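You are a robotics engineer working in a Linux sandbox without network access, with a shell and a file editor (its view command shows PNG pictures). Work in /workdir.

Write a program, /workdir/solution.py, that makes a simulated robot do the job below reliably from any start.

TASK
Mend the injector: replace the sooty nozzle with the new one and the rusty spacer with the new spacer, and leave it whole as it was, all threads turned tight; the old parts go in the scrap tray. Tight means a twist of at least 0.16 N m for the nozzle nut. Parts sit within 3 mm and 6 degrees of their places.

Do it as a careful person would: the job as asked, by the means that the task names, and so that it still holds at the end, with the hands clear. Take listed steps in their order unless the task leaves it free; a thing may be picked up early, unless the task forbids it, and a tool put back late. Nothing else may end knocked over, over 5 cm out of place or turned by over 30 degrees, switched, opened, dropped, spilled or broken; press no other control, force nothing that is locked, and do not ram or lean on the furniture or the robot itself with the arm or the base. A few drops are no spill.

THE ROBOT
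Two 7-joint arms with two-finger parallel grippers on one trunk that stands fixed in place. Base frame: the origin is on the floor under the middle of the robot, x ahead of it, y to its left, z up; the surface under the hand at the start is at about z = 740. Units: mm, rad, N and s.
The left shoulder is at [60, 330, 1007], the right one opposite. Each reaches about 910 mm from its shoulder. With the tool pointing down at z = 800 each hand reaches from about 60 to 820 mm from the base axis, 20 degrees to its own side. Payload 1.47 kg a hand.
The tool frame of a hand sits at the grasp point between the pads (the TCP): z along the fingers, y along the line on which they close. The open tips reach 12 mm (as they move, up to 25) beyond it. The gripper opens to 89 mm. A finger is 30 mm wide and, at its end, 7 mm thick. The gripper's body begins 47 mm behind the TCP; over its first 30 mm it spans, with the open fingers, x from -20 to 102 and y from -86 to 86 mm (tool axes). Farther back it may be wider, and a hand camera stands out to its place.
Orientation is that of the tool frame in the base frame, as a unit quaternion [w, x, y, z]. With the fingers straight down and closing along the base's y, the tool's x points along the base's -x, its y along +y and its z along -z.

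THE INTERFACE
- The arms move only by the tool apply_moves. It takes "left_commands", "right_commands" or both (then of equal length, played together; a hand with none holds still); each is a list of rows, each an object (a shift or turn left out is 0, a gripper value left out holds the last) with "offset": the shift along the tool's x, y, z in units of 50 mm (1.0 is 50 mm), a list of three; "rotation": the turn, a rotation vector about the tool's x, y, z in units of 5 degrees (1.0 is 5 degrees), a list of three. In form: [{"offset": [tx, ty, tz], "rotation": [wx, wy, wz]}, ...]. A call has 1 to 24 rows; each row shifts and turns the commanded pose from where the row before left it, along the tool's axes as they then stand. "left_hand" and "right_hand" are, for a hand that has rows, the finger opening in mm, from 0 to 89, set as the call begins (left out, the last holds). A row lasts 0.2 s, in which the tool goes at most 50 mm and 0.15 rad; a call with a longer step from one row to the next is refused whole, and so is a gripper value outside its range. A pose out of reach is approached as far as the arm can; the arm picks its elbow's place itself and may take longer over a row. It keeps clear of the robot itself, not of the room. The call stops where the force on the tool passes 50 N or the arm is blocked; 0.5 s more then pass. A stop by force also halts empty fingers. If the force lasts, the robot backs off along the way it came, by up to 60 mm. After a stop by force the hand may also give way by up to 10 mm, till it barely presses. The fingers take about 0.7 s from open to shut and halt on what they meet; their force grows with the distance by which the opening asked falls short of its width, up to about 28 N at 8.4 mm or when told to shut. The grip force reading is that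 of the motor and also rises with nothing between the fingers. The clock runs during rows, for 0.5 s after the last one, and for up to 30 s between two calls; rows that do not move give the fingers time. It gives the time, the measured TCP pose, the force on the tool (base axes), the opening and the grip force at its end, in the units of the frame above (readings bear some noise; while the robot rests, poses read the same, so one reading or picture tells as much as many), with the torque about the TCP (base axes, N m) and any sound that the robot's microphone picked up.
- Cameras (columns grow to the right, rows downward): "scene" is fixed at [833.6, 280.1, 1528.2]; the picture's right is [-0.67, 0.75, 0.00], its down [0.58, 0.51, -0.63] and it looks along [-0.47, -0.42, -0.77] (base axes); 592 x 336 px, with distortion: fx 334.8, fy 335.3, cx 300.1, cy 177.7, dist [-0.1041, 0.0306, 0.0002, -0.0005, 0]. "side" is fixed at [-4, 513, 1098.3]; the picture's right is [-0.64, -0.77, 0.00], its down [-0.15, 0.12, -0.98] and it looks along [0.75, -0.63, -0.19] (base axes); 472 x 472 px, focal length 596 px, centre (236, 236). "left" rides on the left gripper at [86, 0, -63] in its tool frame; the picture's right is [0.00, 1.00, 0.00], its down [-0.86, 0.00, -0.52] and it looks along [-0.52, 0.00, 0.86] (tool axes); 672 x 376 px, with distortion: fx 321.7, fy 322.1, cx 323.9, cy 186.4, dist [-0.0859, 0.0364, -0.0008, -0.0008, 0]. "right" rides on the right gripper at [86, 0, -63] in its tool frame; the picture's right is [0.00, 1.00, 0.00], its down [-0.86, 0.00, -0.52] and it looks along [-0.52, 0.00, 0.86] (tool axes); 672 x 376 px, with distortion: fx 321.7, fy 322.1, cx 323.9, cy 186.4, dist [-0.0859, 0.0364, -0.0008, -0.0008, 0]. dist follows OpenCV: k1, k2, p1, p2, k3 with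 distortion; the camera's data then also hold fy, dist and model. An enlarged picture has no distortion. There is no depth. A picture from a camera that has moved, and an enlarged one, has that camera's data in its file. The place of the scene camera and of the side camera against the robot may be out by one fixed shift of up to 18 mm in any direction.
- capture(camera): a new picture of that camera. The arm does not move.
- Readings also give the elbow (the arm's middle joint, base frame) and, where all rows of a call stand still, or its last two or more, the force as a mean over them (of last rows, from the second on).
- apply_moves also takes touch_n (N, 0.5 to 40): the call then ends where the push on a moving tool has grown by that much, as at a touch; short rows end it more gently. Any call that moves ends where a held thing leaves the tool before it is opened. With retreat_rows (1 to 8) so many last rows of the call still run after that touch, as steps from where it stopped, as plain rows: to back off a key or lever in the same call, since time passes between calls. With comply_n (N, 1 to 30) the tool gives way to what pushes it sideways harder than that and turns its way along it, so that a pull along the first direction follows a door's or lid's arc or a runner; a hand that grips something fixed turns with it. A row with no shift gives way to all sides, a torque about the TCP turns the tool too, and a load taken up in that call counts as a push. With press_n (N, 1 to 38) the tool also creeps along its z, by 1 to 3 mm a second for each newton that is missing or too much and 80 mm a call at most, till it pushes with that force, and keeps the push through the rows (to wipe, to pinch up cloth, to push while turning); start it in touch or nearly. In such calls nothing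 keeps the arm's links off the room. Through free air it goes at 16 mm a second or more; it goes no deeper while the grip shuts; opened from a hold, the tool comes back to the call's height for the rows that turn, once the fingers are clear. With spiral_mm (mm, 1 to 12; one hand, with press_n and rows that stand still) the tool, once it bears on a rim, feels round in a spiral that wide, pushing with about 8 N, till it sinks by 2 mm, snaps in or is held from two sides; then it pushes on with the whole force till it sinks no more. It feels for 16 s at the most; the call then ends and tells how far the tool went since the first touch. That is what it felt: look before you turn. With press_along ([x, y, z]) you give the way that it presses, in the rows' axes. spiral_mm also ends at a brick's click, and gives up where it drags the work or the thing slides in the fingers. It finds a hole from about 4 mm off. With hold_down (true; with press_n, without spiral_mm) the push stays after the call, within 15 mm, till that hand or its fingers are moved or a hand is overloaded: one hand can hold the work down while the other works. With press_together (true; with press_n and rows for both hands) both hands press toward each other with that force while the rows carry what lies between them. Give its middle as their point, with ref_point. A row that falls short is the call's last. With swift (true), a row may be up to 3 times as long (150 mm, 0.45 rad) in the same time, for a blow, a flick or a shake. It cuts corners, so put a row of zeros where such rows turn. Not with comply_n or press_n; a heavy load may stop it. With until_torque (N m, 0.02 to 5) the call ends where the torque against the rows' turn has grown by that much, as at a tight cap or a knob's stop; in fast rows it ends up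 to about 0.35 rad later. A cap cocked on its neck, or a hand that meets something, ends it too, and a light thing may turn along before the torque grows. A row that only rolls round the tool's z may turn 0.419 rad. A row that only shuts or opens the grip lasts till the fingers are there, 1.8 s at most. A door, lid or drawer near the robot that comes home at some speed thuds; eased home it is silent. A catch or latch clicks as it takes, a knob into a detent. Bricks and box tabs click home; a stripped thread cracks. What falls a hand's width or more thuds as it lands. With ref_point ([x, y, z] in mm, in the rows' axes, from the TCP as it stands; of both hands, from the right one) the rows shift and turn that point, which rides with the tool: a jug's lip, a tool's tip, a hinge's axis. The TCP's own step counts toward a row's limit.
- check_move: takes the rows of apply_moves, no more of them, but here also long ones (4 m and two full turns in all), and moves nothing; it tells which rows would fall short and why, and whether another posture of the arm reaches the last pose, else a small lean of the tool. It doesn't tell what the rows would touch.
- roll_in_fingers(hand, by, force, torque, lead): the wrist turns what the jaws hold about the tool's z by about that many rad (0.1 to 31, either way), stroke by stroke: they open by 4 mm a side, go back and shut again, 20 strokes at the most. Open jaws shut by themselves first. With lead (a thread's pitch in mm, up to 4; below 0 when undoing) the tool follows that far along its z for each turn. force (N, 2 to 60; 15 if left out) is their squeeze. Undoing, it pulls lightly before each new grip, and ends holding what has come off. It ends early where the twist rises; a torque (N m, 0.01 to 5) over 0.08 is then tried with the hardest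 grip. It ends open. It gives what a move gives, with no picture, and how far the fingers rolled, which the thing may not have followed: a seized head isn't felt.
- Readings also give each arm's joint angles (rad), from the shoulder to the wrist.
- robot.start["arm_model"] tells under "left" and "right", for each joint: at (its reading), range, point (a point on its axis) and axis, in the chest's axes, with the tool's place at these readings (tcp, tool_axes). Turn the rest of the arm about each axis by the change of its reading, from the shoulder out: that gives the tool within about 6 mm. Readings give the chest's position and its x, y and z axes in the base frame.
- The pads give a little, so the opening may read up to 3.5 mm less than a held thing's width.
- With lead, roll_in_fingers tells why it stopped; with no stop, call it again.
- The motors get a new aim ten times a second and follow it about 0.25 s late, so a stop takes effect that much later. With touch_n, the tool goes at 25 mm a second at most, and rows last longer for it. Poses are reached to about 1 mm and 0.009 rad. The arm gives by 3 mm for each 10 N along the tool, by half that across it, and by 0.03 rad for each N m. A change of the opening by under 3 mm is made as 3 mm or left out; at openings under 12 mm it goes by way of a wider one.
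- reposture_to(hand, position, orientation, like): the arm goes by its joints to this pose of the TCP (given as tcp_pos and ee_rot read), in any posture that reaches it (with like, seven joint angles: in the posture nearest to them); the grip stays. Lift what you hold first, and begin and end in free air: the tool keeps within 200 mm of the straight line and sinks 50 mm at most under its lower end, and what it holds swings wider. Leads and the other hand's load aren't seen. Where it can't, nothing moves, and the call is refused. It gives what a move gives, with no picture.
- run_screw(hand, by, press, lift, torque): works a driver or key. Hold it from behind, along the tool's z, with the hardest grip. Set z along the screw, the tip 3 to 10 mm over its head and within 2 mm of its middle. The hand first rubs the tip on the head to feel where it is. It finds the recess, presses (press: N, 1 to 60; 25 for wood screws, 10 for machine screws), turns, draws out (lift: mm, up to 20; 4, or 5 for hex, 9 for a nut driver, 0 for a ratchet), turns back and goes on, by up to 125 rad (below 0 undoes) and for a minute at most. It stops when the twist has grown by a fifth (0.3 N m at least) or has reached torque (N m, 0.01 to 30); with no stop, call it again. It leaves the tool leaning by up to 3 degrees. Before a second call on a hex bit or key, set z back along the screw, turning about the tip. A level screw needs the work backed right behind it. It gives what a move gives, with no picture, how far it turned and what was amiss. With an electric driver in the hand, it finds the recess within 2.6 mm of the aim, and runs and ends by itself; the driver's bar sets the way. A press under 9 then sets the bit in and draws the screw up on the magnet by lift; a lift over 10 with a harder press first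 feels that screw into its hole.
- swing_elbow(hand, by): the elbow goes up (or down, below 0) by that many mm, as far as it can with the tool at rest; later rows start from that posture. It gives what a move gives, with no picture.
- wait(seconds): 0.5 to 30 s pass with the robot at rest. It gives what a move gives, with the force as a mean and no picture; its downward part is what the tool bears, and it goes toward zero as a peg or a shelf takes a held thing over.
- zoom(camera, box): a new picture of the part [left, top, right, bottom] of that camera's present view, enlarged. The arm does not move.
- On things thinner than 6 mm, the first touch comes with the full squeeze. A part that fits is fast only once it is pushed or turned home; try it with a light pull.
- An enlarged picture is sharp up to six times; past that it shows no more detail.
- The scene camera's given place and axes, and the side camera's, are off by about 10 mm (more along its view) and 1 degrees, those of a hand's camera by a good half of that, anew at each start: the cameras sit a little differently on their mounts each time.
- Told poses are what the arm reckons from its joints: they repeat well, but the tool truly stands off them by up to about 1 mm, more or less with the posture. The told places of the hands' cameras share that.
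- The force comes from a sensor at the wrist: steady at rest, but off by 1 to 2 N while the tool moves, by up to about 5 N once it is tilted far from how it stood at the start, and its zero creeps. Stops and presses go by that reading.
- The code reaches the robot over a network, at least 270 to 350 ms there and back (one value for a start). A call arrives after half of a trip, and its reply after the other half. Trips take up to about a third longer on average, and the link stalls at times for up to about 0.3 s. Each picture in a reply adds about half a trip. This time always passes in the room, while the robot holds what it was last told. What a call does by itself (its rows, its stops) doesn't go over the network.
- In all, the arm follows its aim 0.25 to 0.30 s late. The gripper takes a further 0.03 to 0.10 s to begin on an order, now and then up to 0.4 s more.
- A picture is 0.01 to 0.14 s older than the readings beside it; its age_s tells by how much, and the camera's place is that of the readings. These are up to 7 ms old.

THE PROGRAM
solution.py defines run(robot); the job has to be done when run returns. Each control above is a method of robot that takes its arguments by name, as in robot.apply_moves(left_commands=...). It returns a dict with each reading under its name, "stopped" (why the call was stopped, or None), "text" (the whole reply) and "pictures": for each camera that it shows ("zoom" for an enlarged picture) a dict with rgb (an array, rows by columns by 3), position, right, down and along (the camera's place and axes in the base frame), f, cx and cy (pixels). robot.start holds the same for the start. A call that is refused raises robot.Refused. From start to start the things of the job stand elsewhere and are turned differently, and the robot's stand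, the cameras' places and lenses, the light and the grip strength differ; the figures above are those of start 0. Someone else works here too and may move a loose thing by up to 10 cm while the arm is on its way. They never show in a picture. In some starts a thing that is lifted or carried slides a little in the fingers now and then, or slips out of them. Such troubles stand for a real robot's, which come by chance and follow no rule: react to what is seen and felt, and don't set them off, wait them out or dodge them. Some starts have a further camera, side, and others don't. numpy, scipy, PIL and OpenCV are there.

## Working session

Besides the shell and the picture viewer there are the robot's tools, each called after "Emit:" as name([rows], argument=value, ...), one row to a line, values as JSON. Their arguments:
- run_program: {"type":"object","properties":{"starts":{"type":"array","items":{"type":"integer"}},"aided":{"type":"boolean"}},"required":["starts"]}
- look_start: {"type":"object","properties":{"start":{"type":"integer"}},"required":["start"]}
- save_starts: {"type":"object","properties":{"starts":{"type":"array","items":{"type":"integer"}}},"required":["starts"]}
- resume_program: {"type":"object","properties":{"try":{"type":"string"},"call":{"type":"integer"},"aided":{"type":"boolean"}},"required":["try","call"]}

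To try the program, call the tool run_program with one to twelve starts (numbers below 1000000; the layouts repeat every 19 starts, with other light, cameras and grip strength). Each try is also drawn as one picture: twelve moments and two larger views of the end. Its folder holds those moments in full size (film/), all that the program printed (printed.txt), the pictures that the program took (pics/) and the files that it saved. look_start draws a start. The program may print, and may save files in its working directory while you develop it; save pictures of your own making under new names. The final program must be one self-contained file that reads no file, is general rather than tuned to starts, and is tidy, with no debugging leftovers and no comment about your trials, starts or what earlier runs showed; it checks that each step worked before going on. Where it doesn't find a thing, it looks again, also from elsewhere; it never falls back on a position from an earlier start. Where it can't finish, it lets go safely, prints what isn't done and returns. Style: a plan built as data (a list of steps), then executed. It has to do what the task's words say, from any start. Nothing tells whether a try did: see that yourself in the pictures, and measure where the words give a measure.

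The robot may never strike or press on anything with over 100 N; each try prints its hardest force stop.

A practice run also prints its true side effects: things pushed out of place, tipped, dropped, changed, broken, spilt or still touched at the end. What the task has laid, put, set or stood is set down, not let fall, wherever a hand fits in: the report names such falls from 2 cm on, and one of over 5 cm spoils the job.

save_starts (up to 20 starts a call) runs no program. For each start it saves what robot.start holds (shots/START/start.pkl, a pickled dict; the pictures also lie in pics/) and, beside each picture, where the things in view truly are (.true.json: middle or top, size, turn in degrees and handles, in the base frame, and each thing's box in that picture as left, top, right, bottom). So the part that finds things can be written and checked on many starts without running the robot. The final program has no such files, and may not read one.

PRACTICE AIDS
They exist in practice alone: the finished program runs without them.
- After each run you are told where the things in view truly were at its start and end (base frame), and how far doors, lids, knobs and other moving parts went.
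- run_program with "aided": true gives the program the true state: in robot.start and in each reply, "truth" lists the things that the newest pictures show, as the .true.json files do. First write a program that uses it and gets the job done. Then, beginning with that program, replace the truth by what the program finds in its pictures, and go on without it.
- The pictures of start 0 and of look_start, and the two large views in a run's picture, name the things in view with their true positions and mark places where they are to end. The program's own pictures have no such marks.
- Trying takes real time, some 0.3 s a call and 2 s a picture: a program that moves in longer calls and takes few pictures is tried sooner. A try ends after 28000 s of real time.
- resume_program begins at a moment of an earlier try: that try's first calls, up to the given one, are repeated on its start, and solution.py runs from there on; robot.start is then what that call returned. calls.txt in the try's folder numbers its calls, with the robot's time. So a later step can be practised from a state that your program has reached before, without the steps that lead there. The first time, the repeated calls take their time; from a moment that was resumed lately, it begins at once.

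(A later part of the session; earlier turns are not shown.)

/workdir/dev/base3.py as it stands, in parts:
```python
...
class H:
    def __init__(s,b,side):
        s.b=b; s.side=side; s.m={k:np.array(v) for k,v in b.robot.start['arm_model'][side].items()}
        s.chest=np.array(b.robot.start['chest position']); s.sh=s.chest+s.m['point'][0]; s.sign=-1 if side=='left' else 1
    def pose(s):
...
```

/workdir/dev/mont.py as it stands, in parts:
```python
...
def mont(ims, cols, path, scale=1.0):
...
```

View /workdir/view/a.png

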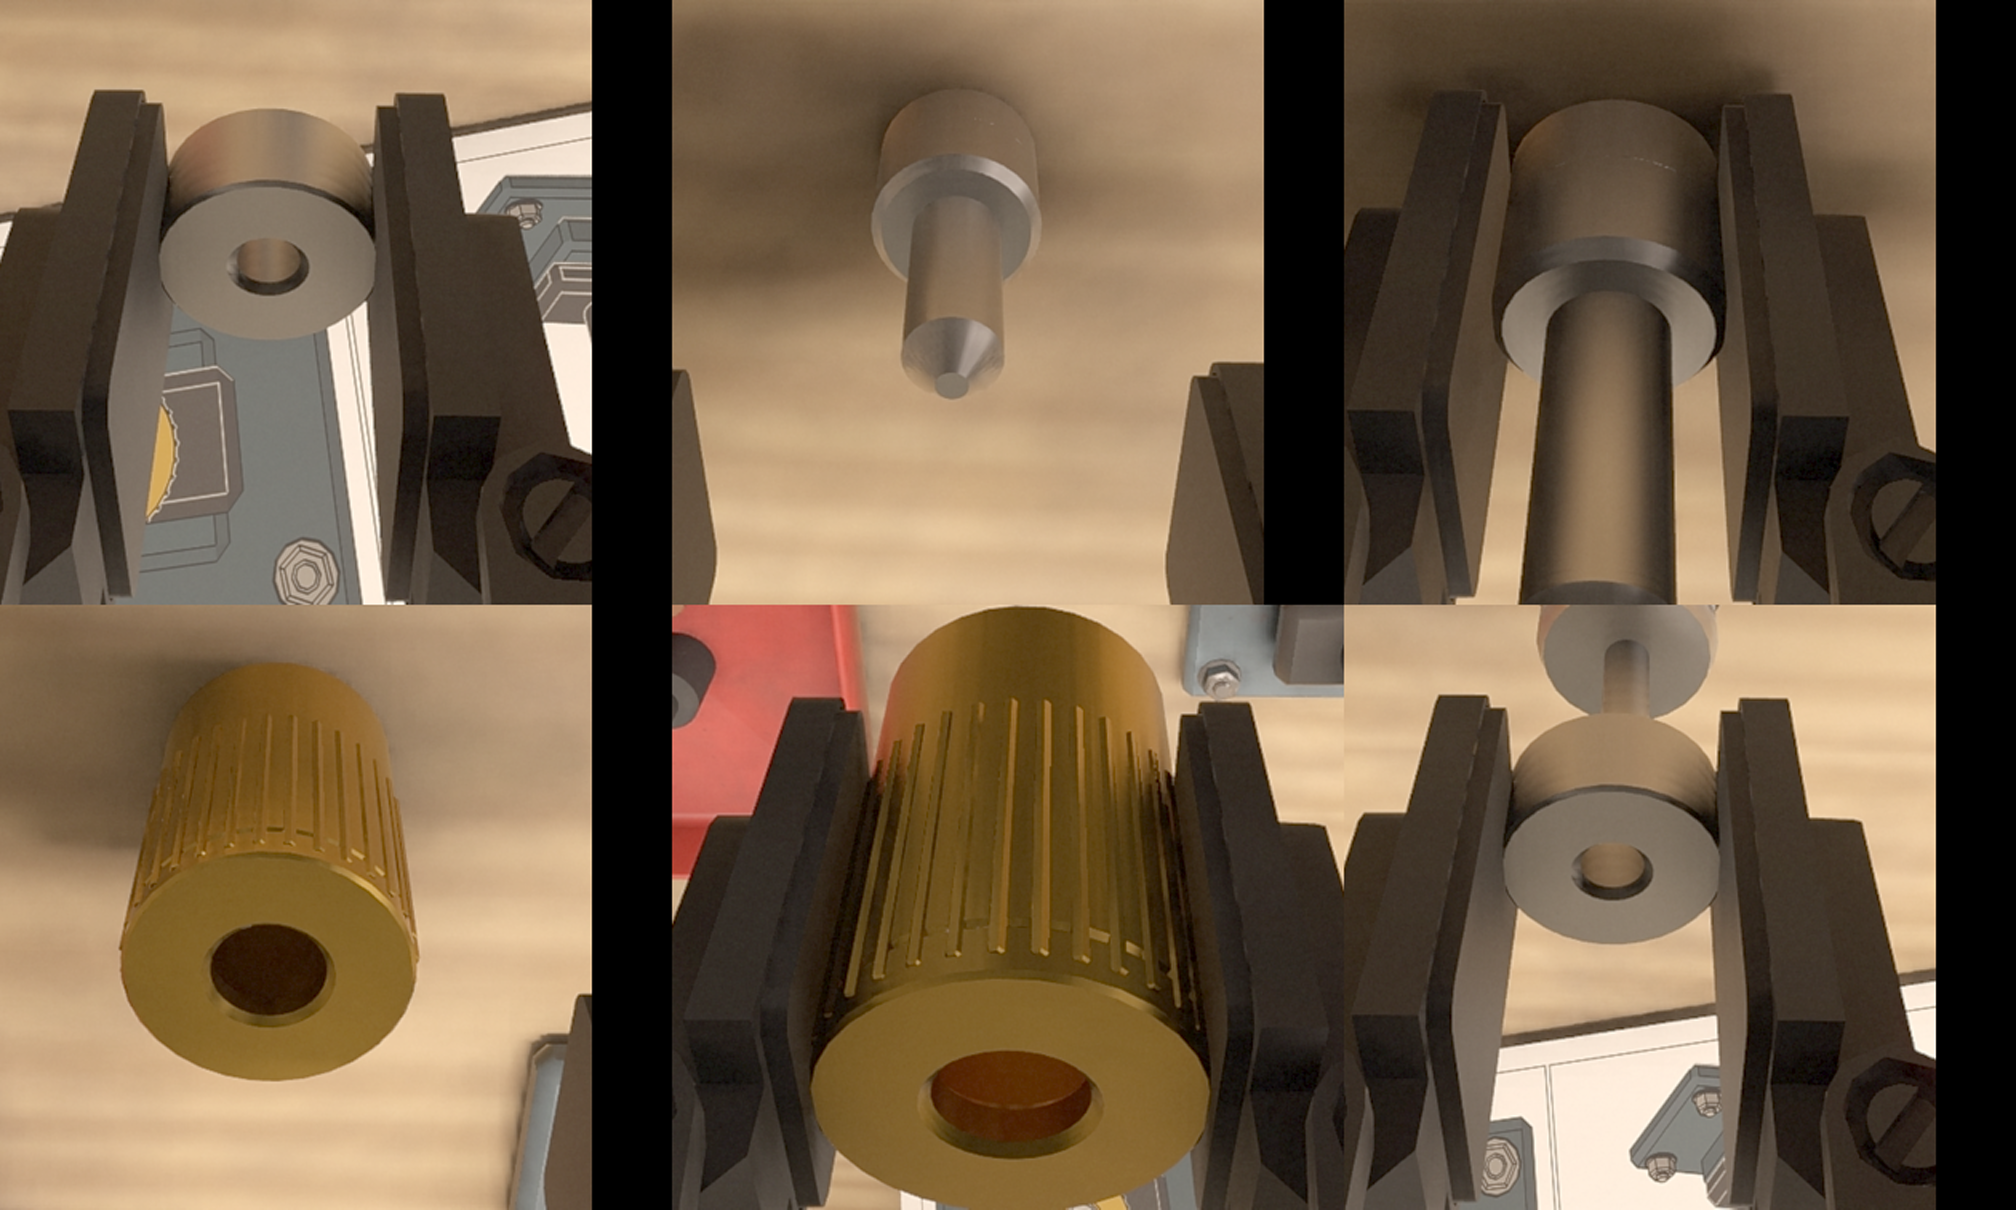

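```bash
cd /workdir; cat > dev/vis.py <<'EOF'
import numpy as np, cv2
from functools import cached_property
from scipy.spatial.transform import Rotation
from scipy.optimize import least_squares
np.set_printoptions(precision=2,suppress=True,linewidth=200)
X, Y, Z = np.eye(3)
def rot(v): return Rotation.from_rotvec(v).as_matrix()
def unit(v): return v / np.linalg.norm(v, axis=-1, keepdims=True)

class Shape:
    """A turned part, given by the corners (radius, height) of its half section."""
    CELL = 0.1
    def __init__(self, corners):
        self.corners = np.array(corners, float)
        self.radius, self.height = self.corners.max(0)
        size = (np.array([self.height, self.radius]) / self.CELL).astype(int) + 4
        solid = np.zeros(size, np.uint8)
        cv2.fillPoly(solid, [np.round(self.corners / self.CELL + [0, 1]).astype(np.int32)], 1)
        self.solid = cv2.erode(solid, np.ones((5, 5))) > 0

    def edges(self, foot, axis, eye):
        """Points and directions of the rims and outlines that can be seen from eye."""
        side = unit(np.cross(axis, eye - foot + [1e-3, 2e-3, 0]))
        frame = np.array([np.cross(side, axis), side, axis])
        eye = frame @ (eye - foot)
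        points, ways = [], []
        for r, h in self.corners[self.corners[:, 0] > 0]:
            turn = np.linspace(0, 2 * np.pi, int(4 * r), endpoint=False)
            cos, sin = np.cos(turn), np.sin(turn)
            points.append(np.c_[r * cos, r * sin, h + 0 * turn])
            ways.append(np.c_[-sin, cos, 0 * turn])
        for (r0, h0), (r1, h1) in zip(self.corners, self.corners[1:]):
            if h1 - h0 > 3:
                cos = (r0 + (r1 - r0) / (h1 - h0) * (eye[2] - h0)) / eye[0]
                for sin in np.array([-1, 1]) * np.sqrt(1 - cos ** 2) if abs(cos) < 1 else ():
                    ends = np.array([[r0 * cos, r0 * sin, h0], [r1 * cos, r1 * sin, h1]])
                    points.append(np.linspace(*ends, int((h1 - h0) / 1.5) + 2)[1:-1])
                    ways.append(np.tile(unit(ends[1] - ends[0]), (len(points[-1]), 1)))
        points, ways = np.vstack(points), np.vstack(ways)
        rays = points[:, None] + unit(eye - points)[:, None] * np.geomspace(0.5, 90, 50)[:, None]
        rows = np.clip(rays[..., 2] / self.CELL + 1.5, 0, self.solid.shape[0] - 1).astype(int)
        cols = np.minimum(np.hypot(rays[..., 0], rays[..., 1]) / self.CELL + 0.5, self.solid.shape[1] - 1).astype(int)
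        seen = ~self.solid[rows, cols].any(1)
        return foot + points[seen] @ frame, ways[seen] @ frame

class View:
    def __init__(self, picture, mount=np.zeros(6)):
        self.picture = picture
        self.rgb = picture['rgb']
        self.f, self.centre = picture['f'], np.array([picture['cx'], picture['cy']])
        self.remount(mount)
    def remount(self, mount):
        axes = np.array([self.picture[k] for k in ('right', 'down', 'along')])
        self.eye = self.picture['position'] + mount[:3] @ axes
        self.axes = rot(mount[3:]) @ axes
    def project(self, points):
        seen = (points - self.eye) @ self.axes.T
        return seen[..., :2] / np.maximum(seen[..., 2:], 1) * self.f + self.centre
    def scale(self, point):
        return self.f / (self.axes[2] @ (point - self.eye))
    def meet(self, pixels, point, normal=Z):
        rays = ((pixels - self.centre) / self.f) @ self.axes[:2] + self.axes[2]
        return self.eye + rays * ((point - self.eye) @ normal / (rays @ normal))[..., None]
    @cached_property
    def tones(self):
        red, green, blue = np.log(self.rgb.astype(np.float32) + 10).transpose(2, 0, 1)
        return np.dstack([(red + 2 * green + blue) / 4, red - green, green - blue])
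    def slopes(self, blur):
        tones = cv2.GaussianBlur(self.tones * np.float32([1, 2, 2]), (0, 0), blur)
        du, dv = (cv2.Sobel(tones, -1, *d) for d in ((1, 0), (0, 1)))
        slopes = np.dstack([(du * du).sum(2), (du * dv).sum(2), (dv * dv).sum(2)])
        return slopes / np.median(slopes[..., 0] + slopes[..., 2])
    def outline(self, shape, foot, axis):
        points, ways = shape.edges(foot, axis, self.eye)
        pixels = self.project(points)
        along = unit(self.project(points + 0.1 * ways) - pixels)
        return points, pixels, along[:, ::-1] * [1, -1]

def sample(image, pixels):
    return cv2.remap(image, pixels.astype(np.float32), None, cv2.INTER_LINEAR)

def across(slopes, normals):
    return slopes[..., 0] * normals[..., 0] ** 2 + 2 * slopes[..., 1] * normals[..., 0] * normals[..., 1] + slopes[..., 2] * normals[..., 1] ** 2

def match(view, slopes, shape, foot, axis, reach):
    points, pixels, normals = view.outline(shape, foot, axis)
    steps = np.linspace(-reach, reach, 21)
    found = sample(slopes, pixels[:, None] + steps[:, None] * normals[:, None])
    power = np.maximum(across(found, normals[:, None]), 0)
    clear = (power / (found[..., 0] + found[..., 2] + 3)) ** 2
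    peak = (power[:, 1:-1] >= power[:, :-2]) & (power[:, 1:-1] > power[:, 2:])
    merit = peak * clear[:, 1:-1] * np.exp(-2 * (steps[1:-1] / reach) ** 2)
    best = merit.argmax(1); n = np.arange(len(best))
    a, b, c = (np.sqrt(power[n, best + k]) for k in range(3))
    offset = steps[best + 1] + np.clip(0.5 * (c - a) / (2 * b - a - c + 1e-6), -.5, .5) * reach / 10
    return points, pixels, normals, offset, merit[n, best]

def refine(view, shape, foot, axis, shifts, turns=(), reaches=(2.0, 1.2, 0.8, 0.6, 0.6)):
    scale = view.scale(foot + axis * shape.height / 2)
    slopes = view.slopes(max(1.0, 0.2 * scale))
    for reach in reaches:
        reach = max(reach * scale, 2.5)
        points, pixels, normals, offset, merit = match(view, slopes, shape, foot, axis, reach)
        middle = foot + axis * shape.height / 2
        moves = [s + 0 * points for s in shifts] + [np.cross(t, points - middle) / 20 for t in turns]
        J = np.array([((view.project(points + 0.1 * m) - pixels) * normals).sum(1) * 10 for m in moves]).T
        step = np.zeros(len(moves))
        for _ in range(4):
            weight = merit / (1 + (3 * (offset - J @ step) / reach) ** 2)
            step = np.linalg.solve((J.T * weight) @ J + np.eye(len(moves)), J.T @ (weight * offset))
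        middle = middle + step[:len(shifts)] @ np.array(shifts)
        if len(turns): axis = rot(step[len(shifts):] @ np.array(turns) / 20) @ axis
        foot = middle - axis * shape.height / 2
    return merit.mean(), foot, axis

def search(view, shape, guesses, reach, normal=Z):
    """Slide each guessed pose over the picture; returns the poses by falling score."""
    scale = view.scale(guesses[0][0] + guesses[0][1] * shape.height / 2)
    shrink = min(1.0, 1.5 / scale)
    slopes = view.slopes(max(1.0, 0.3 * scale))
    span = int(reach * scale * shrink) + 1
    maps = []
    for angle in np.arange(12) * np.pi / 12:
        clear = (across(slopes, np.array([np.cos(angle), np.sin(angle)])) / (slopes[..., 0] + slopes[..., 2] + 6)) ** 4
        clear = cv2.resize(clear.astype(np.float32), None, fx=shrink, fy=shrink, interpolation=cv2.INTER_AREA)
        maps.append(np.pad(clear - 0.7 * cv2.GaussianBlur(clear, (0, 0), 4), 2 * span))
    found = []
    for foot, axis in guesses:
        _, pixels, normals = view.outline(shape, foot, axis)
        bins = np.round(np.arctan2(normals[:, 1], normals[:, 0]) * 12 / np.pi).astype(int) % 12
        total = np.zeros((2 * span + 1,) * 2)
        for (u, v), k in zip(np.round((pixels + 0.5) * shrink - 0.5).astype(int) + span, bins):
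            patch = maps[k][max(v, 0):max(v + 2 * span + 1, 0), max(u, 0):max(u + 2 * span + 1, 0)]
            if patch.shape == total.shape: total += patch
        shift = (np.array(np.unravel_index(total.argmax(), total.shape))[::-1] - span) / shrink
        middle = foot + axis * shape.height / 2
        moved = view.meet(view.project(middle) + shift, middle, normal) - middle
        found.append((total.max() / len(pixels), foot + moved, axis))
    return sorted(found, key=lambda f: -f[0])

def draw(view, shape, foot, axis, k=2, gamma=0.7, col=(0,255,0), im=None):
    if im is None: im=cv2.resize((255*(view.rgb/255.)**gamma).astype(np.uint8),None,fx=k,fy=k,interpolation=cv2.INTER_CUBIC)
    _,px,_=view.outline(shape,foot,axis)
    for u,v in (px+0.5)*k-0.5: cv2.circle(im,(int(round(u*8)),int(round(v*8))),8,col,-1,cv2.LINE_AA,3)
    return im
def crop(im,view,P,half,k=2,out=400):
    u,v=view.project(P)*k; w=half*view.scale(P)*k
    M=np.array([[out/2/w,0,out/2-u*out/2/w],[0,out/2/w,out/2-v*out/2/w]])
    return cv2.warpAffine(im,M,(out,out),flags=cv2.INTER_LINEAR)
SPACER=Shape([(4,0.8),(4.8,0),(11.4,0),(12,0.6),(12,11.4),(11.4,12),(4.8,12),(4,11.2)])
NOZZLE=Shape([(0,12),(4,12),(4,0),(12,0),(12,22),(10.5,24),(6,24),(6,49),(1.8,54),(0,54)])
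NUT=Shape([(13,45),(13,0),(17,0),(17,50.2),(16.2,51),(8,51),(7,50),(7,45)])
CROWN=Shape([(0,0),(17,0),(17,50.2),(16.2,51),(7.5,51),(6,51),(6,73),(1.8,78),(0,78)])
EOF
cat > dev/t1.py <<'EOF'
import sys,pickle,time; sys.path.insert(0,'dev')
from vis import *; from mont import mont
L=pickle.load(open('runs/007_start%s/log.pkl'%sys.argv[1],'rb'))
ims=[]
for e in L:
    if e['tag']!='calib' : continue
    v=View(e['pic']); n=np.array(e['truth']['nozzle nut']['centre']); n[2]=823
    t=time.time()
    s,f,a=search(v,CROWN,[(n,Z)],15)[0]
    m,f2,a=refine(v,CROWN,f,Z,[X,Y,Z],reaches=(3,2,1.2,.8,.6,.6))
    print(e['cam'],round(s,2),f-n,round(m,2),f2-n,v.axes@(f2-n),round(time.time()-t,2))
    ims.append(crop(draw(v,CROWN,f2,Z),v,f2+[0,0,45],35,out=480))
mont(ims[:12],4,'view/a.png')
EOF
python dev/t1.py 15
```

```text
right 0.56 [7.93 0.71 0.  ] 0.6 [6.8  0.79 2.46] [1.92 6.89 1.29] 0.08
right 0.36 [4.83 0.55 0.  ] 0.57 [ 5.99  0.52 -1.35] [1.54 4.27 4.17] 0.08
right 0.41 [ 0.68 -3.3   0.  ] 0.57 [ 0.65 -4.3  -2.36] [1.51 2.28 4.12] 0.08
right 0.37 [-2.87  1.37  0.  ] 0.57 [-3.6   1.39 -1.69] [-0.5   2.41  3.42] 0.08
right 0.37 [2.04 5.11 0.  ] 0.59 [ 1.82  5.4  -2.03] [-0.36  3.84  4.66] 0.08
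right 0.53 [1.35 7.59 0.  ] 0.65 [1.32 6.38 1.53] [0.41 6.35 2.06] 0.09
right 0.42 [-7.42 -0.44  0.  ] 0.64 [-7.02 -1.58  1.19] [4.14 5.65 2.02] 0.08
right 0.16 [-1.19 -8.48  0.  ] 0.29 [-1.88 -8.22 -1.01] [1.16 6.61 5.2 ] 0.08
right 0.49 [4.91 2.61 0.  ] 0.58 [2.75 2.34 3.34] [ 2.38  4.05 -1.46] 0.08
left 0.32 [0.72 5.99 0.  ] 0.57 [-2.56  6.22  8.4 ] [ 5.42  1.04 -9.24] 0.08
left 0.26 [0.23 7.45 0.  ] 0.54 [-1.15  6.74  2.71] [ 6.31 -0.9  -3.68] 0.08
left 0.31 [-6.96 -0.95  0.  ] 0.58 [-6.19 -2.62  3.53] [ 5.56 -1.42 -4.97] 0.08
left 0.28 [ 1.8  -7.67  0.  ] 0.6 [ 4.36 -6.9   4.16] [ 6.08 -2.52 -6.37] 0.08
left 0.28 [7.45 0.48 0.  ] 0.55 [7.17 2.3  2.98] [ 6.78 -1.26 -4.24] 0.08
left 0.34 [7.46 0.35 0.  ] 0.57 [6.69 2.79 6.64] [ 6.25  0.29 -7.59] 0.08
left 0.26 [ 0.69 -6.51  0.  ] 0.48 [ 1.74 -3.36  7.15] [ 3.05  1.77 -7.28] 0.08
left 0.26 [-5.87 -0.61  0.  ] 0.4 [-6.88 -0.63  4.07] [ 6.63  0.43 -4.49] 0.08
left 0.37 [0.41 5.46 0.  ] 0.54 [-2.23  5.69  3.76] [ 4.48 -1.6  -5.37] 0.08
```

View /workdir/view/a.png

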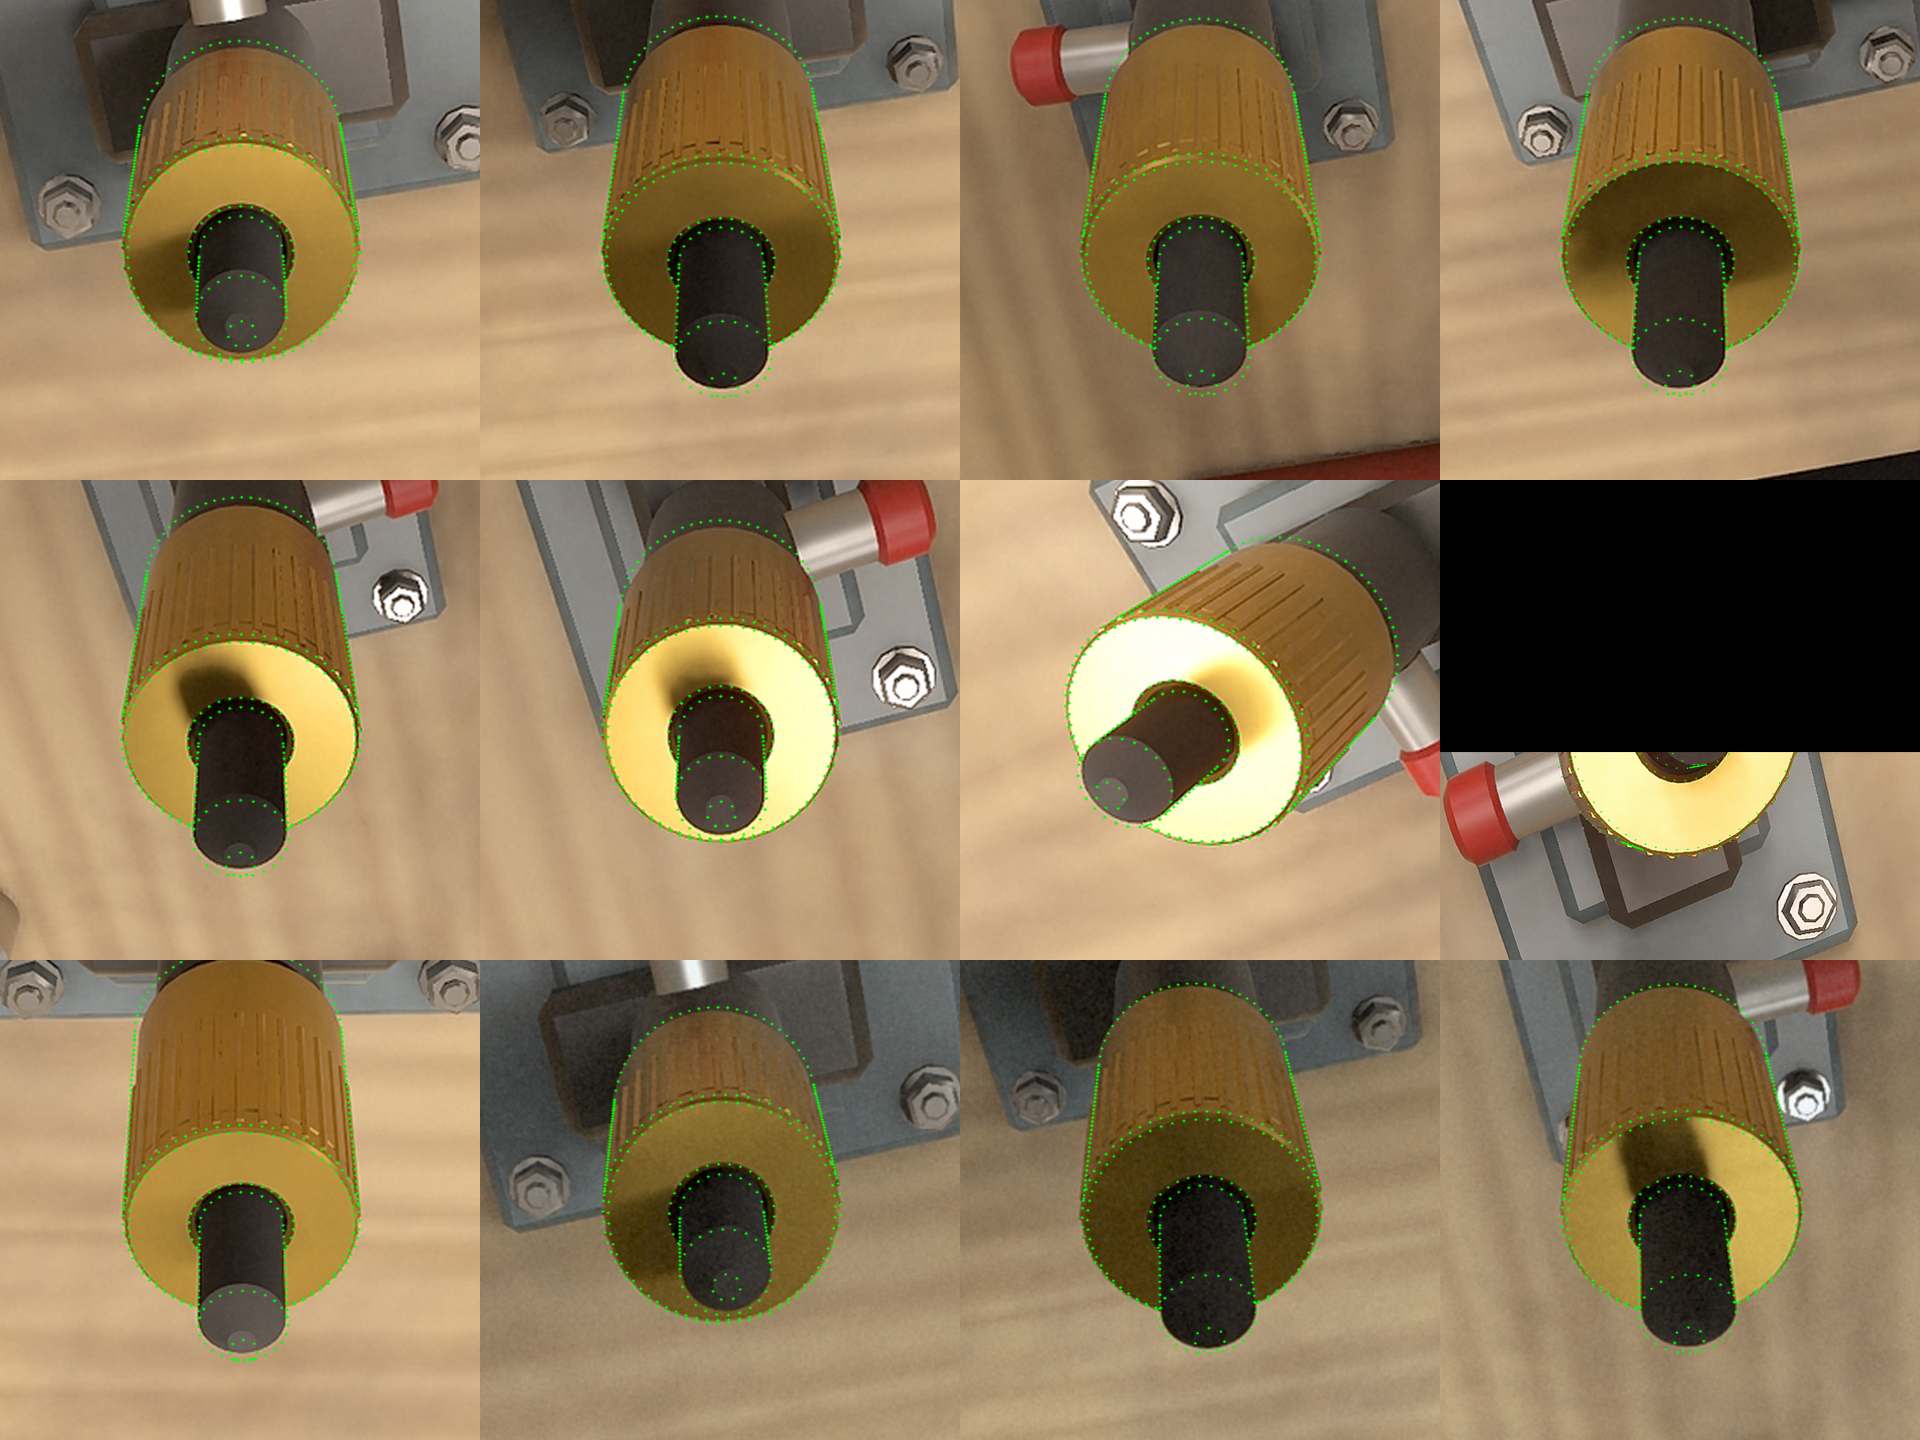

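```bash
cd /workdir; cat > dev/t2.py <<'EOF'
import sys,pickle,time; sys.path.insert(0,'dev')
from vis import *; from mont import mont
groups=[]
for st in (0,7,15,4,14):
    L=pickle.load(open('runs/007_start%s/log.pkl'%st,'rb'))
    for h in ('right','left'):
        if h=='left' and st in (4,14): continue
        vs=[]
        for e in L:
            if e['tag']=='calib' and e['cam']==h:
                v=View(e['pic']); n=np.array(e['truth']['nozzle nut']['centre']); n[2]=823
                s,f,a=search(v,CROWN,[(n,Z)],15)[0]
                m,f2,a=refine(v,CROWN,f,Z,[X,Y,Z],reaches=(3,2,1.2,.8,.6,.6))
                if m>0.4: vs.append((v,f2,v.slopes(1.0)))
        groups.append(dict(st=st,h=h,vs=vs,n=n,x=np.zeros(8)))
def prof(d):
    r0,h0,r1,c,hc,rh,rs,hs,rt,ht=d
    return [(0,h0),(r0,h0),(r1,51-hc),(r1-c,51),(rh,51),(rs,51),(rs,hs),(rt,ht),(0,ht)]
d=np.array([17,0,17,.8,.8,7.5,6,73,1.8,78.])
for g in groups:
    def res(x):
        out=[]
        for v,f2,_ in g['vs']:
            v.remount(np.zeros(6)); a=v.axes@(f2+[0,0,45]-v.eye)
            v.remount(x[:6]); b=v.axes@(g['n']+[x[6],x[7],45]-v.eye)
            out+=[(a[:2]/a[2]-b[:2]/b[2])*a[2]/0.3,[(a[2]-b[2])/3]]
        return np.concatenate(out+[x[:3]/5,x[3:6]/0.01])
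    g['x']=least_squares(res,np.zeros(8),loss='soft_l1').x
for it,reach in enumerate((2,1.5,1,.7,.5,.5,.4,.4)):
    S=Shape(prof(d)); C=S.corners; obs=[]
    for gi,g in enumerate(groups):
        foot=g['n']+[g['x'][6],g['x'][7],0]
        for v,_,sl in g['vs']:
            v.remount(g['x'][:6])
            P,px,nn,off,mer=match(v,sl,S,foot,Z,max(2.5,reach*v.scale(foot+[0,0,45])))
            q=P-foot; r=np.hypot(q[:,0],q[:,1]); rh=np.c_[r,q[:,2]]
            W=np.zeros((len(P),len(C))); best=np.full(len(P),9.)
            for i in range(len(C)-1):
                e=C[i+1]-C[i]; t=np.clip((rh-C[i])@e/(e@e),0,1); dist=np.linalg.norm(C[i]+t[:,None]*e-rh,axis=1); k=dist<best-1e-6
                best[k]=dist[k]; W[k]=0; W[k,i]=1-t[k]; W[k,i+1]=t[k]
            k=mer>0.2
            obs.append((gi,v,W[k],(q[:,:2]/r[:,None])[k],(px+off[:,None]*nn)[k],nn[k],np.sqrt(mer[k])))
    def res(x):
        C=np.array(prof(x[:10])); out=[]
        for gi,v,W,dirs,tg,nn,w in obs:
            gx=x[10+8*gi:18+8*gi]; v.remount(gx[:6]); rh=W@C
            P=groups[gi]['n']+[gx[6],gx[7],0]+np.c_[dirs*rh[:,:1],rh[:,1]]
            out.append(((v.project(P)-tg)*nn).sum(1)*w)
        return np.concatenate(out)
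    r=least_squares(res,np.r_[d,np.concatenate([g['x'] for g in groups])],loss='soft_l1',f_scale=0.7,x_scale='jac',max_nfev=6)
    d=r.x[:10]
    for gi,g in enumerate(groups): g['x']=r.x[10+8*gi:18+8*gi]
    print(d,np.median(np.abs(r.fun)))
for g in groups: print(g['st'],g['h'],len(g['vs']),g['x'][:3],np.degrees(g['x'][3:6]),g['x'][6:])
pickle.dump({(g['st'],g['h']):g['x'] for g in groups},open('dev/mounts.pkl','wb'))
S=Shape(prof(d)); ims=[]
for g in groups[4:6]:
    foot=g['n']+[g['x'][6],g['x'][7],0]
    for v,_,sl in g['vs']:
        v.remount(g['x'][:6]); ims.append(crop(draw(v,S,foot,Z),v,foot+[0,0,45],35,out=480))
        m,f2,a=refine(v,S,foot,Z,[X,Y,Z]); print(round(m,2),v.axes@(f2-foot))
mont(ims[:12],4,'view/a.png')
EOF
time python dev/t2.py
```

```text
[17.36 -0.17 17.18  0.21  0.37  7.67  6.13 72.36  1.99 77.71] 0.7236832055779416
[17.5   0.21 17.23  0.18  0.32  7.75  6.15 72.39  2.02 77.74] 0.7090589117348579
[17.54  0.3  17.27  0.21  0.39  7.81  6.14 72.39  2.04 77.74] 0.6667411788650971
[17.53  0.25 17.3   0.25  0.5   7.83  6.14 72.4   2.03 77.73] 0.5964384699851122
[17.52  0.2  17.35  0.3   0.63  7.84  6.14 72.4   2.03 77.72] 0.5478543651144004
[17.51  0.18 17.4   0.36  0.73  7.85  6.14 72.39  2.03 77.7 ] 0.5371358185421862
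[17.51  0.18 17.45  0.41  0.81  7.85  6.13 72.39  2.02 77.7 ] 0.5347943946820339
[17.52  0.19 17.49  0.44  0.86  7.85  6.13 72.39  2.02 77.69] 0.5371507203586555
0 right 8 [3.11 0.13 0.9 ] [0.59 0.35 0.64] [0.2  1.84]
0 left 8 [ 1.86  3.47 -6.71] [-0.46 -0.44 -0.09] [0.57 1.03]
7 right 8 [-3.75 -0.06  0.03] [-0.15  0.07 -0.12] [0.31 0.7 ]
7 left 7 [0.62 0.6  6.18] [ 0.34 -0.35  0.1 ] [0.66 0.93]
15 right 8 [  0.91  -1.95 -10.36] [-0.48  0.48 -0.07] [1.13 0.79]
15 left 9 [-7.57  1.02 -0.17] [ 0.18 -0.43  0.09] [ 0.71 -0.21]
4 right 9 [-0.49  1.37  2.69] [-0.17 -0.    0.17] [-0.92 -0.02]
14 right 8 [2.51 3.31 1.55] [-0.9   0.1   0.54] [0.77 0.33]
0.77 [-0.17 -0.06  0.94]
0.74 [0.11 0.35 1.03]
0.74 [-0.01 -0.17  0.43]
0.73 [-0.06  0.13 -0.09]
0.75 [ 0.05 -0.07  0.65]
0.77 [ 0.12  0.11 -0.97]
0.7 [ 0.7   0.28 -1.38]
0.75 [0.12 0.11 0.97]
0.68 [0.02 0.04 0.29]
0.66 [0.08 0.   0.33]
0.7 [ 0.17  0.15 -0.05]
0.7 [-0.11 -0.22 -0.14]
0.68 [-0.17  0.1   0.44]
0.68 [ 0.01  0.22 -0.32]
0.59 [-0.05 -0.07 -0.12]
0.55 [-0.03 -0.23  0.38]
0.68 [0.06 0.04 0.77]
real	0m21.641s
user	0m26.717s
sys	0m0.968s
```

View /workdir/view/a.png

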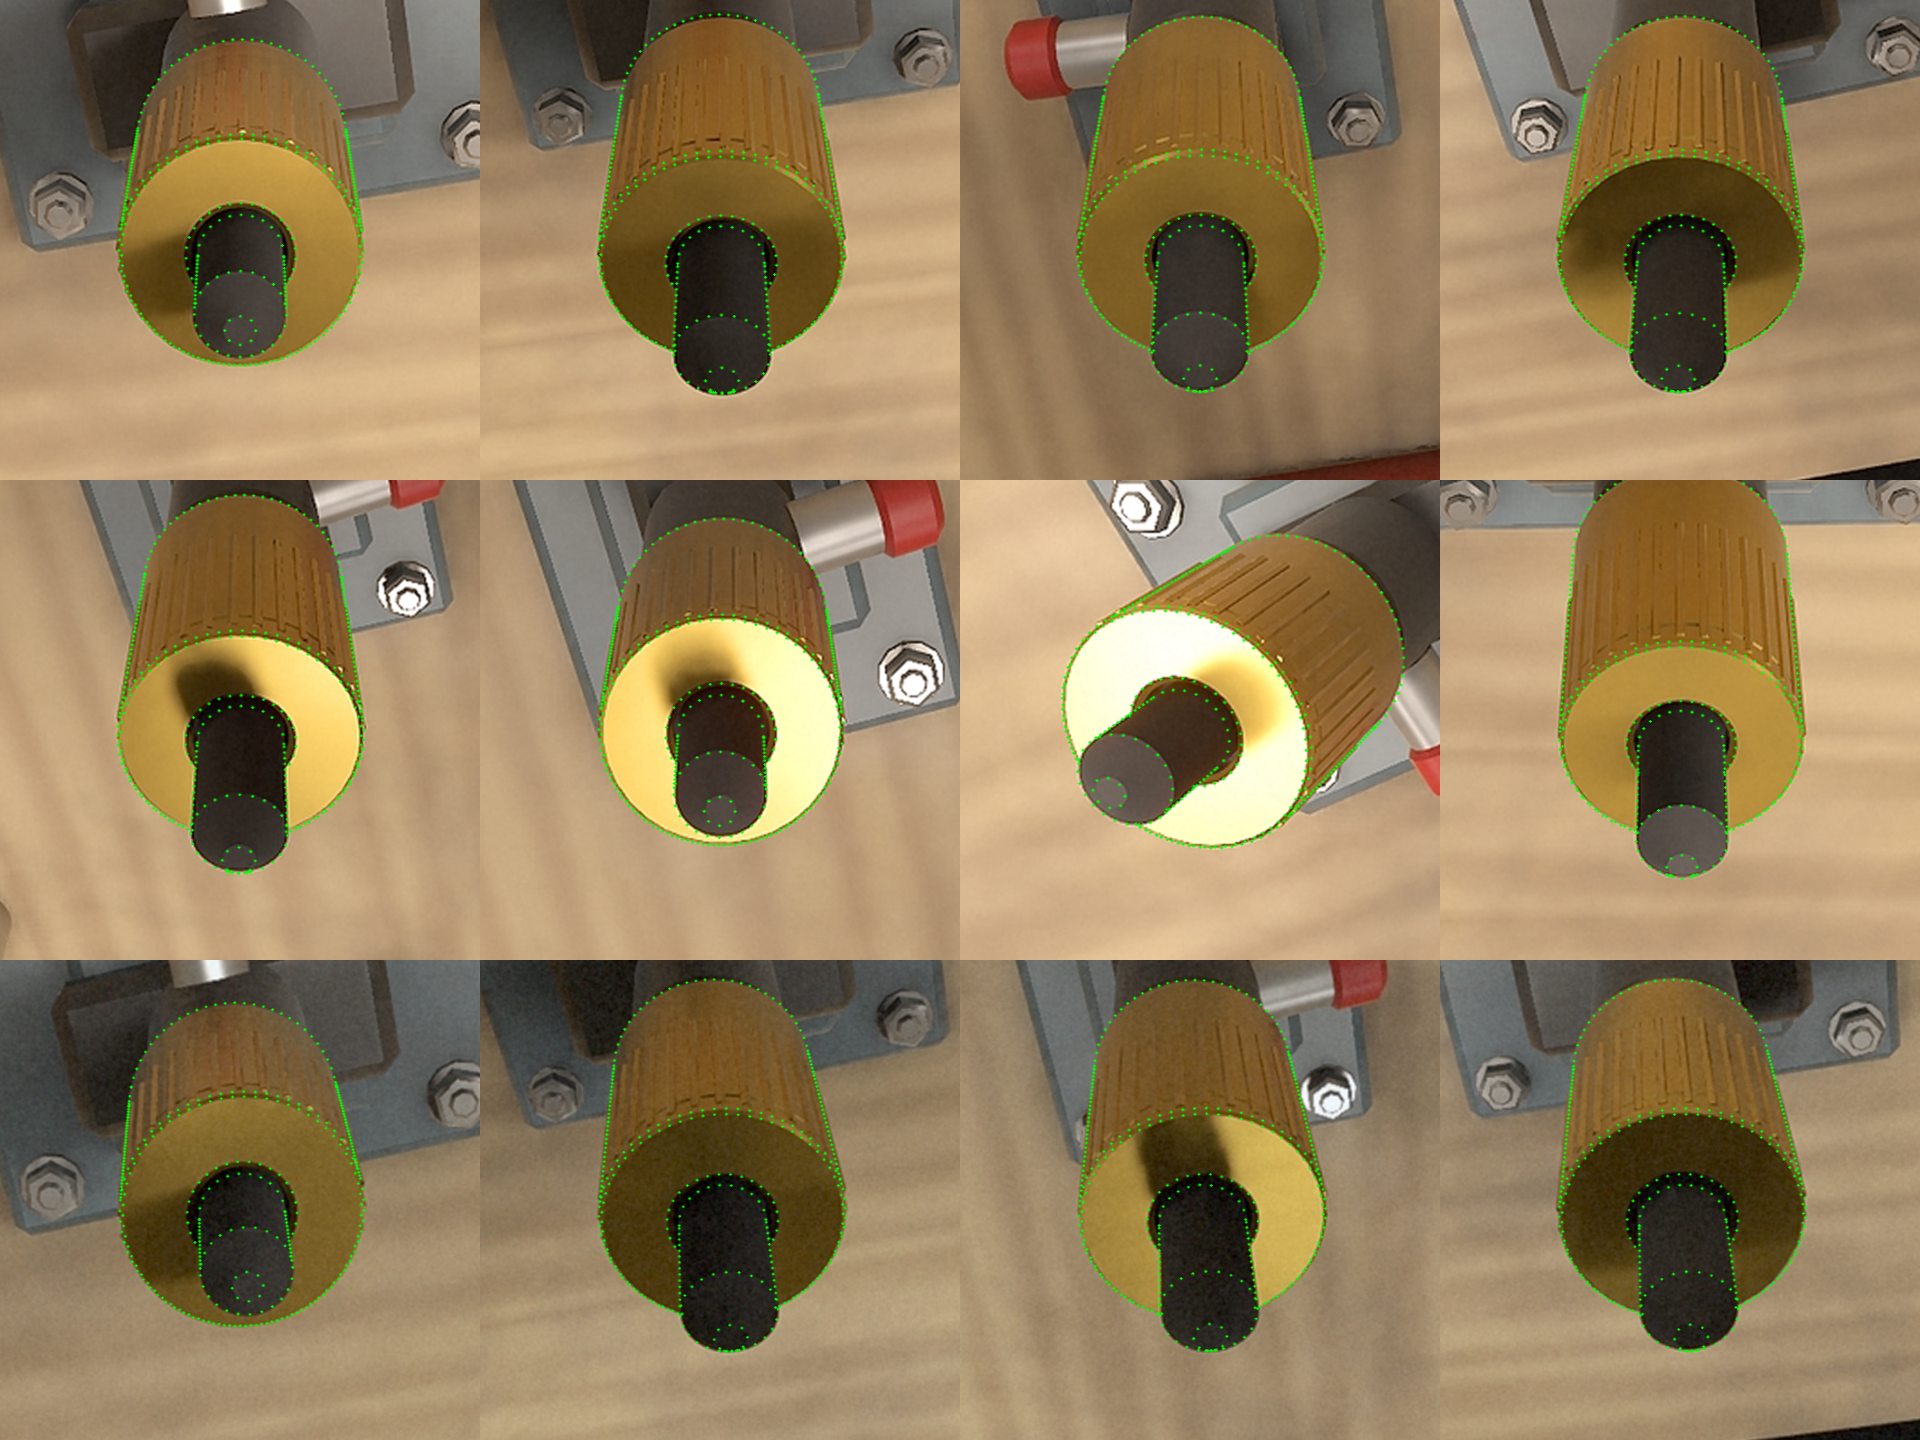

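```bash
cd /workdir; cat > dev/t3.py <<'EOF'
import sys,pickle,time; sys.path.insert(0,'dev')
from vis import *; from mont import mont
M=pickle.load(open('dev/mounts.pkl','rb'))
L=pickle.load(open('runs/006_start0/log.pkl','rb'))
SPACER=Shape([(4.2,0.8),(5,0),(11.4,0),(12,0.6),(12,11.4),(11.4,12),(5,12),(4.2,11.2)])
NOZZLE=Shape([(0,12),(4.2,12),(4.2,0),(12,0),(12,20.5),(10.5,22),(6,22),(6,48.5),(2,54),(0,54)])
NUT=Shape([(13,46),(13,0),(17.5,0),(17.5,50.3),(16.9,51),(8.3,51),(7.3,50),(7.3,46)])
ims=[]
for i,S,n in [(1,SPACER,[579,-68,740]),(2,SPACER,[579,-68,740]),(3,SPACER,[579,-68,872]),(6,SPACER,[475,-30,835]),(8,NOZZLE,[449,122,740]),(9,NOZZLE,[449,122,740]),(14,NUT,[379,-131,740]),(16,NUT,[379,-131,920])]:
    v=View(L[i]['pic'],M[0,'right'][:6]); n=np.array(n,float)
    s,f,a=search(v,S,[(n,Z)],8)[0]
    m,f2,a=refine(v,S,f,Z,[X,Y]); m3,f3,a3=refine(v,S,f2,Z,[X,Y,Z],[X,Y])
    print(i,round(s,2),f-n,round(m,2),f2-n,round(m3,2),f3-n,a3)
    ims.append(crop(draw(v,S,f2,a,k=3,gamma=0.6),v,f2+[0,0,S.height/2],S.height*0.45+12,k=3,out=600))
mont(ims[:12],3,'view/a.png')
EOF
time python dev/t3.py
```

```text
1 0.4 [-0.03  2.    0.  ] 0.65 [0.19 2.19 0.  ] 0.65 [ 0.57  2.21 -0.47] [-0. -0.  1.]
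2 0.46 [-0.02  2.01  0.  ] 0.61 [-0.22  1.74  0.  ] 0.63 [ 0.11  1.65 -0.29] [-0.    0.01  1.  ]
3 0.3 [0.91 1.33 0.  ] 0.59 [0.75 1.38 0.  ] 0.59 [0.7  1.3  0.11] [-0.01  0.01  1.  ]
6 0.46 [-0.01  2.    0.  ] 0.61 [0.17 1.87 0.  ] 0.63 [ 0.41  1.88 -0.47] [0.01 0.   1.  ]
8 0.36 [-0.03  1.99  0.  ] 0.71 [-0.13  1.83  0.  ] 0.72 [ 0.29  1.85 -0.41] [-0.01 -0.    1.  ]
9 0.35 [-1.05  0.68  0.  ] 0.63 [-0.95  0.49  0.  ] 0.68 [ 0.66  0.51 -1.14] [-0.01 -0.    1.  ]
14 0.5 [-0.02  1.34  0.  ] 0.58 [0.05 1.28 0.  ] 0.64 [ 1.33  1.2  -0.9 ] [-0.01 -0.    1.  ]
16 0.17 [-0.97  0.68  0.  ] 0.33 [0.   0.58 0.  ] 0.59 [ 2.14  0.42 -1.59] [-0.  0.  1.]
real	0m1.533s
user	0m1.562s
sys	0m0.100s
```

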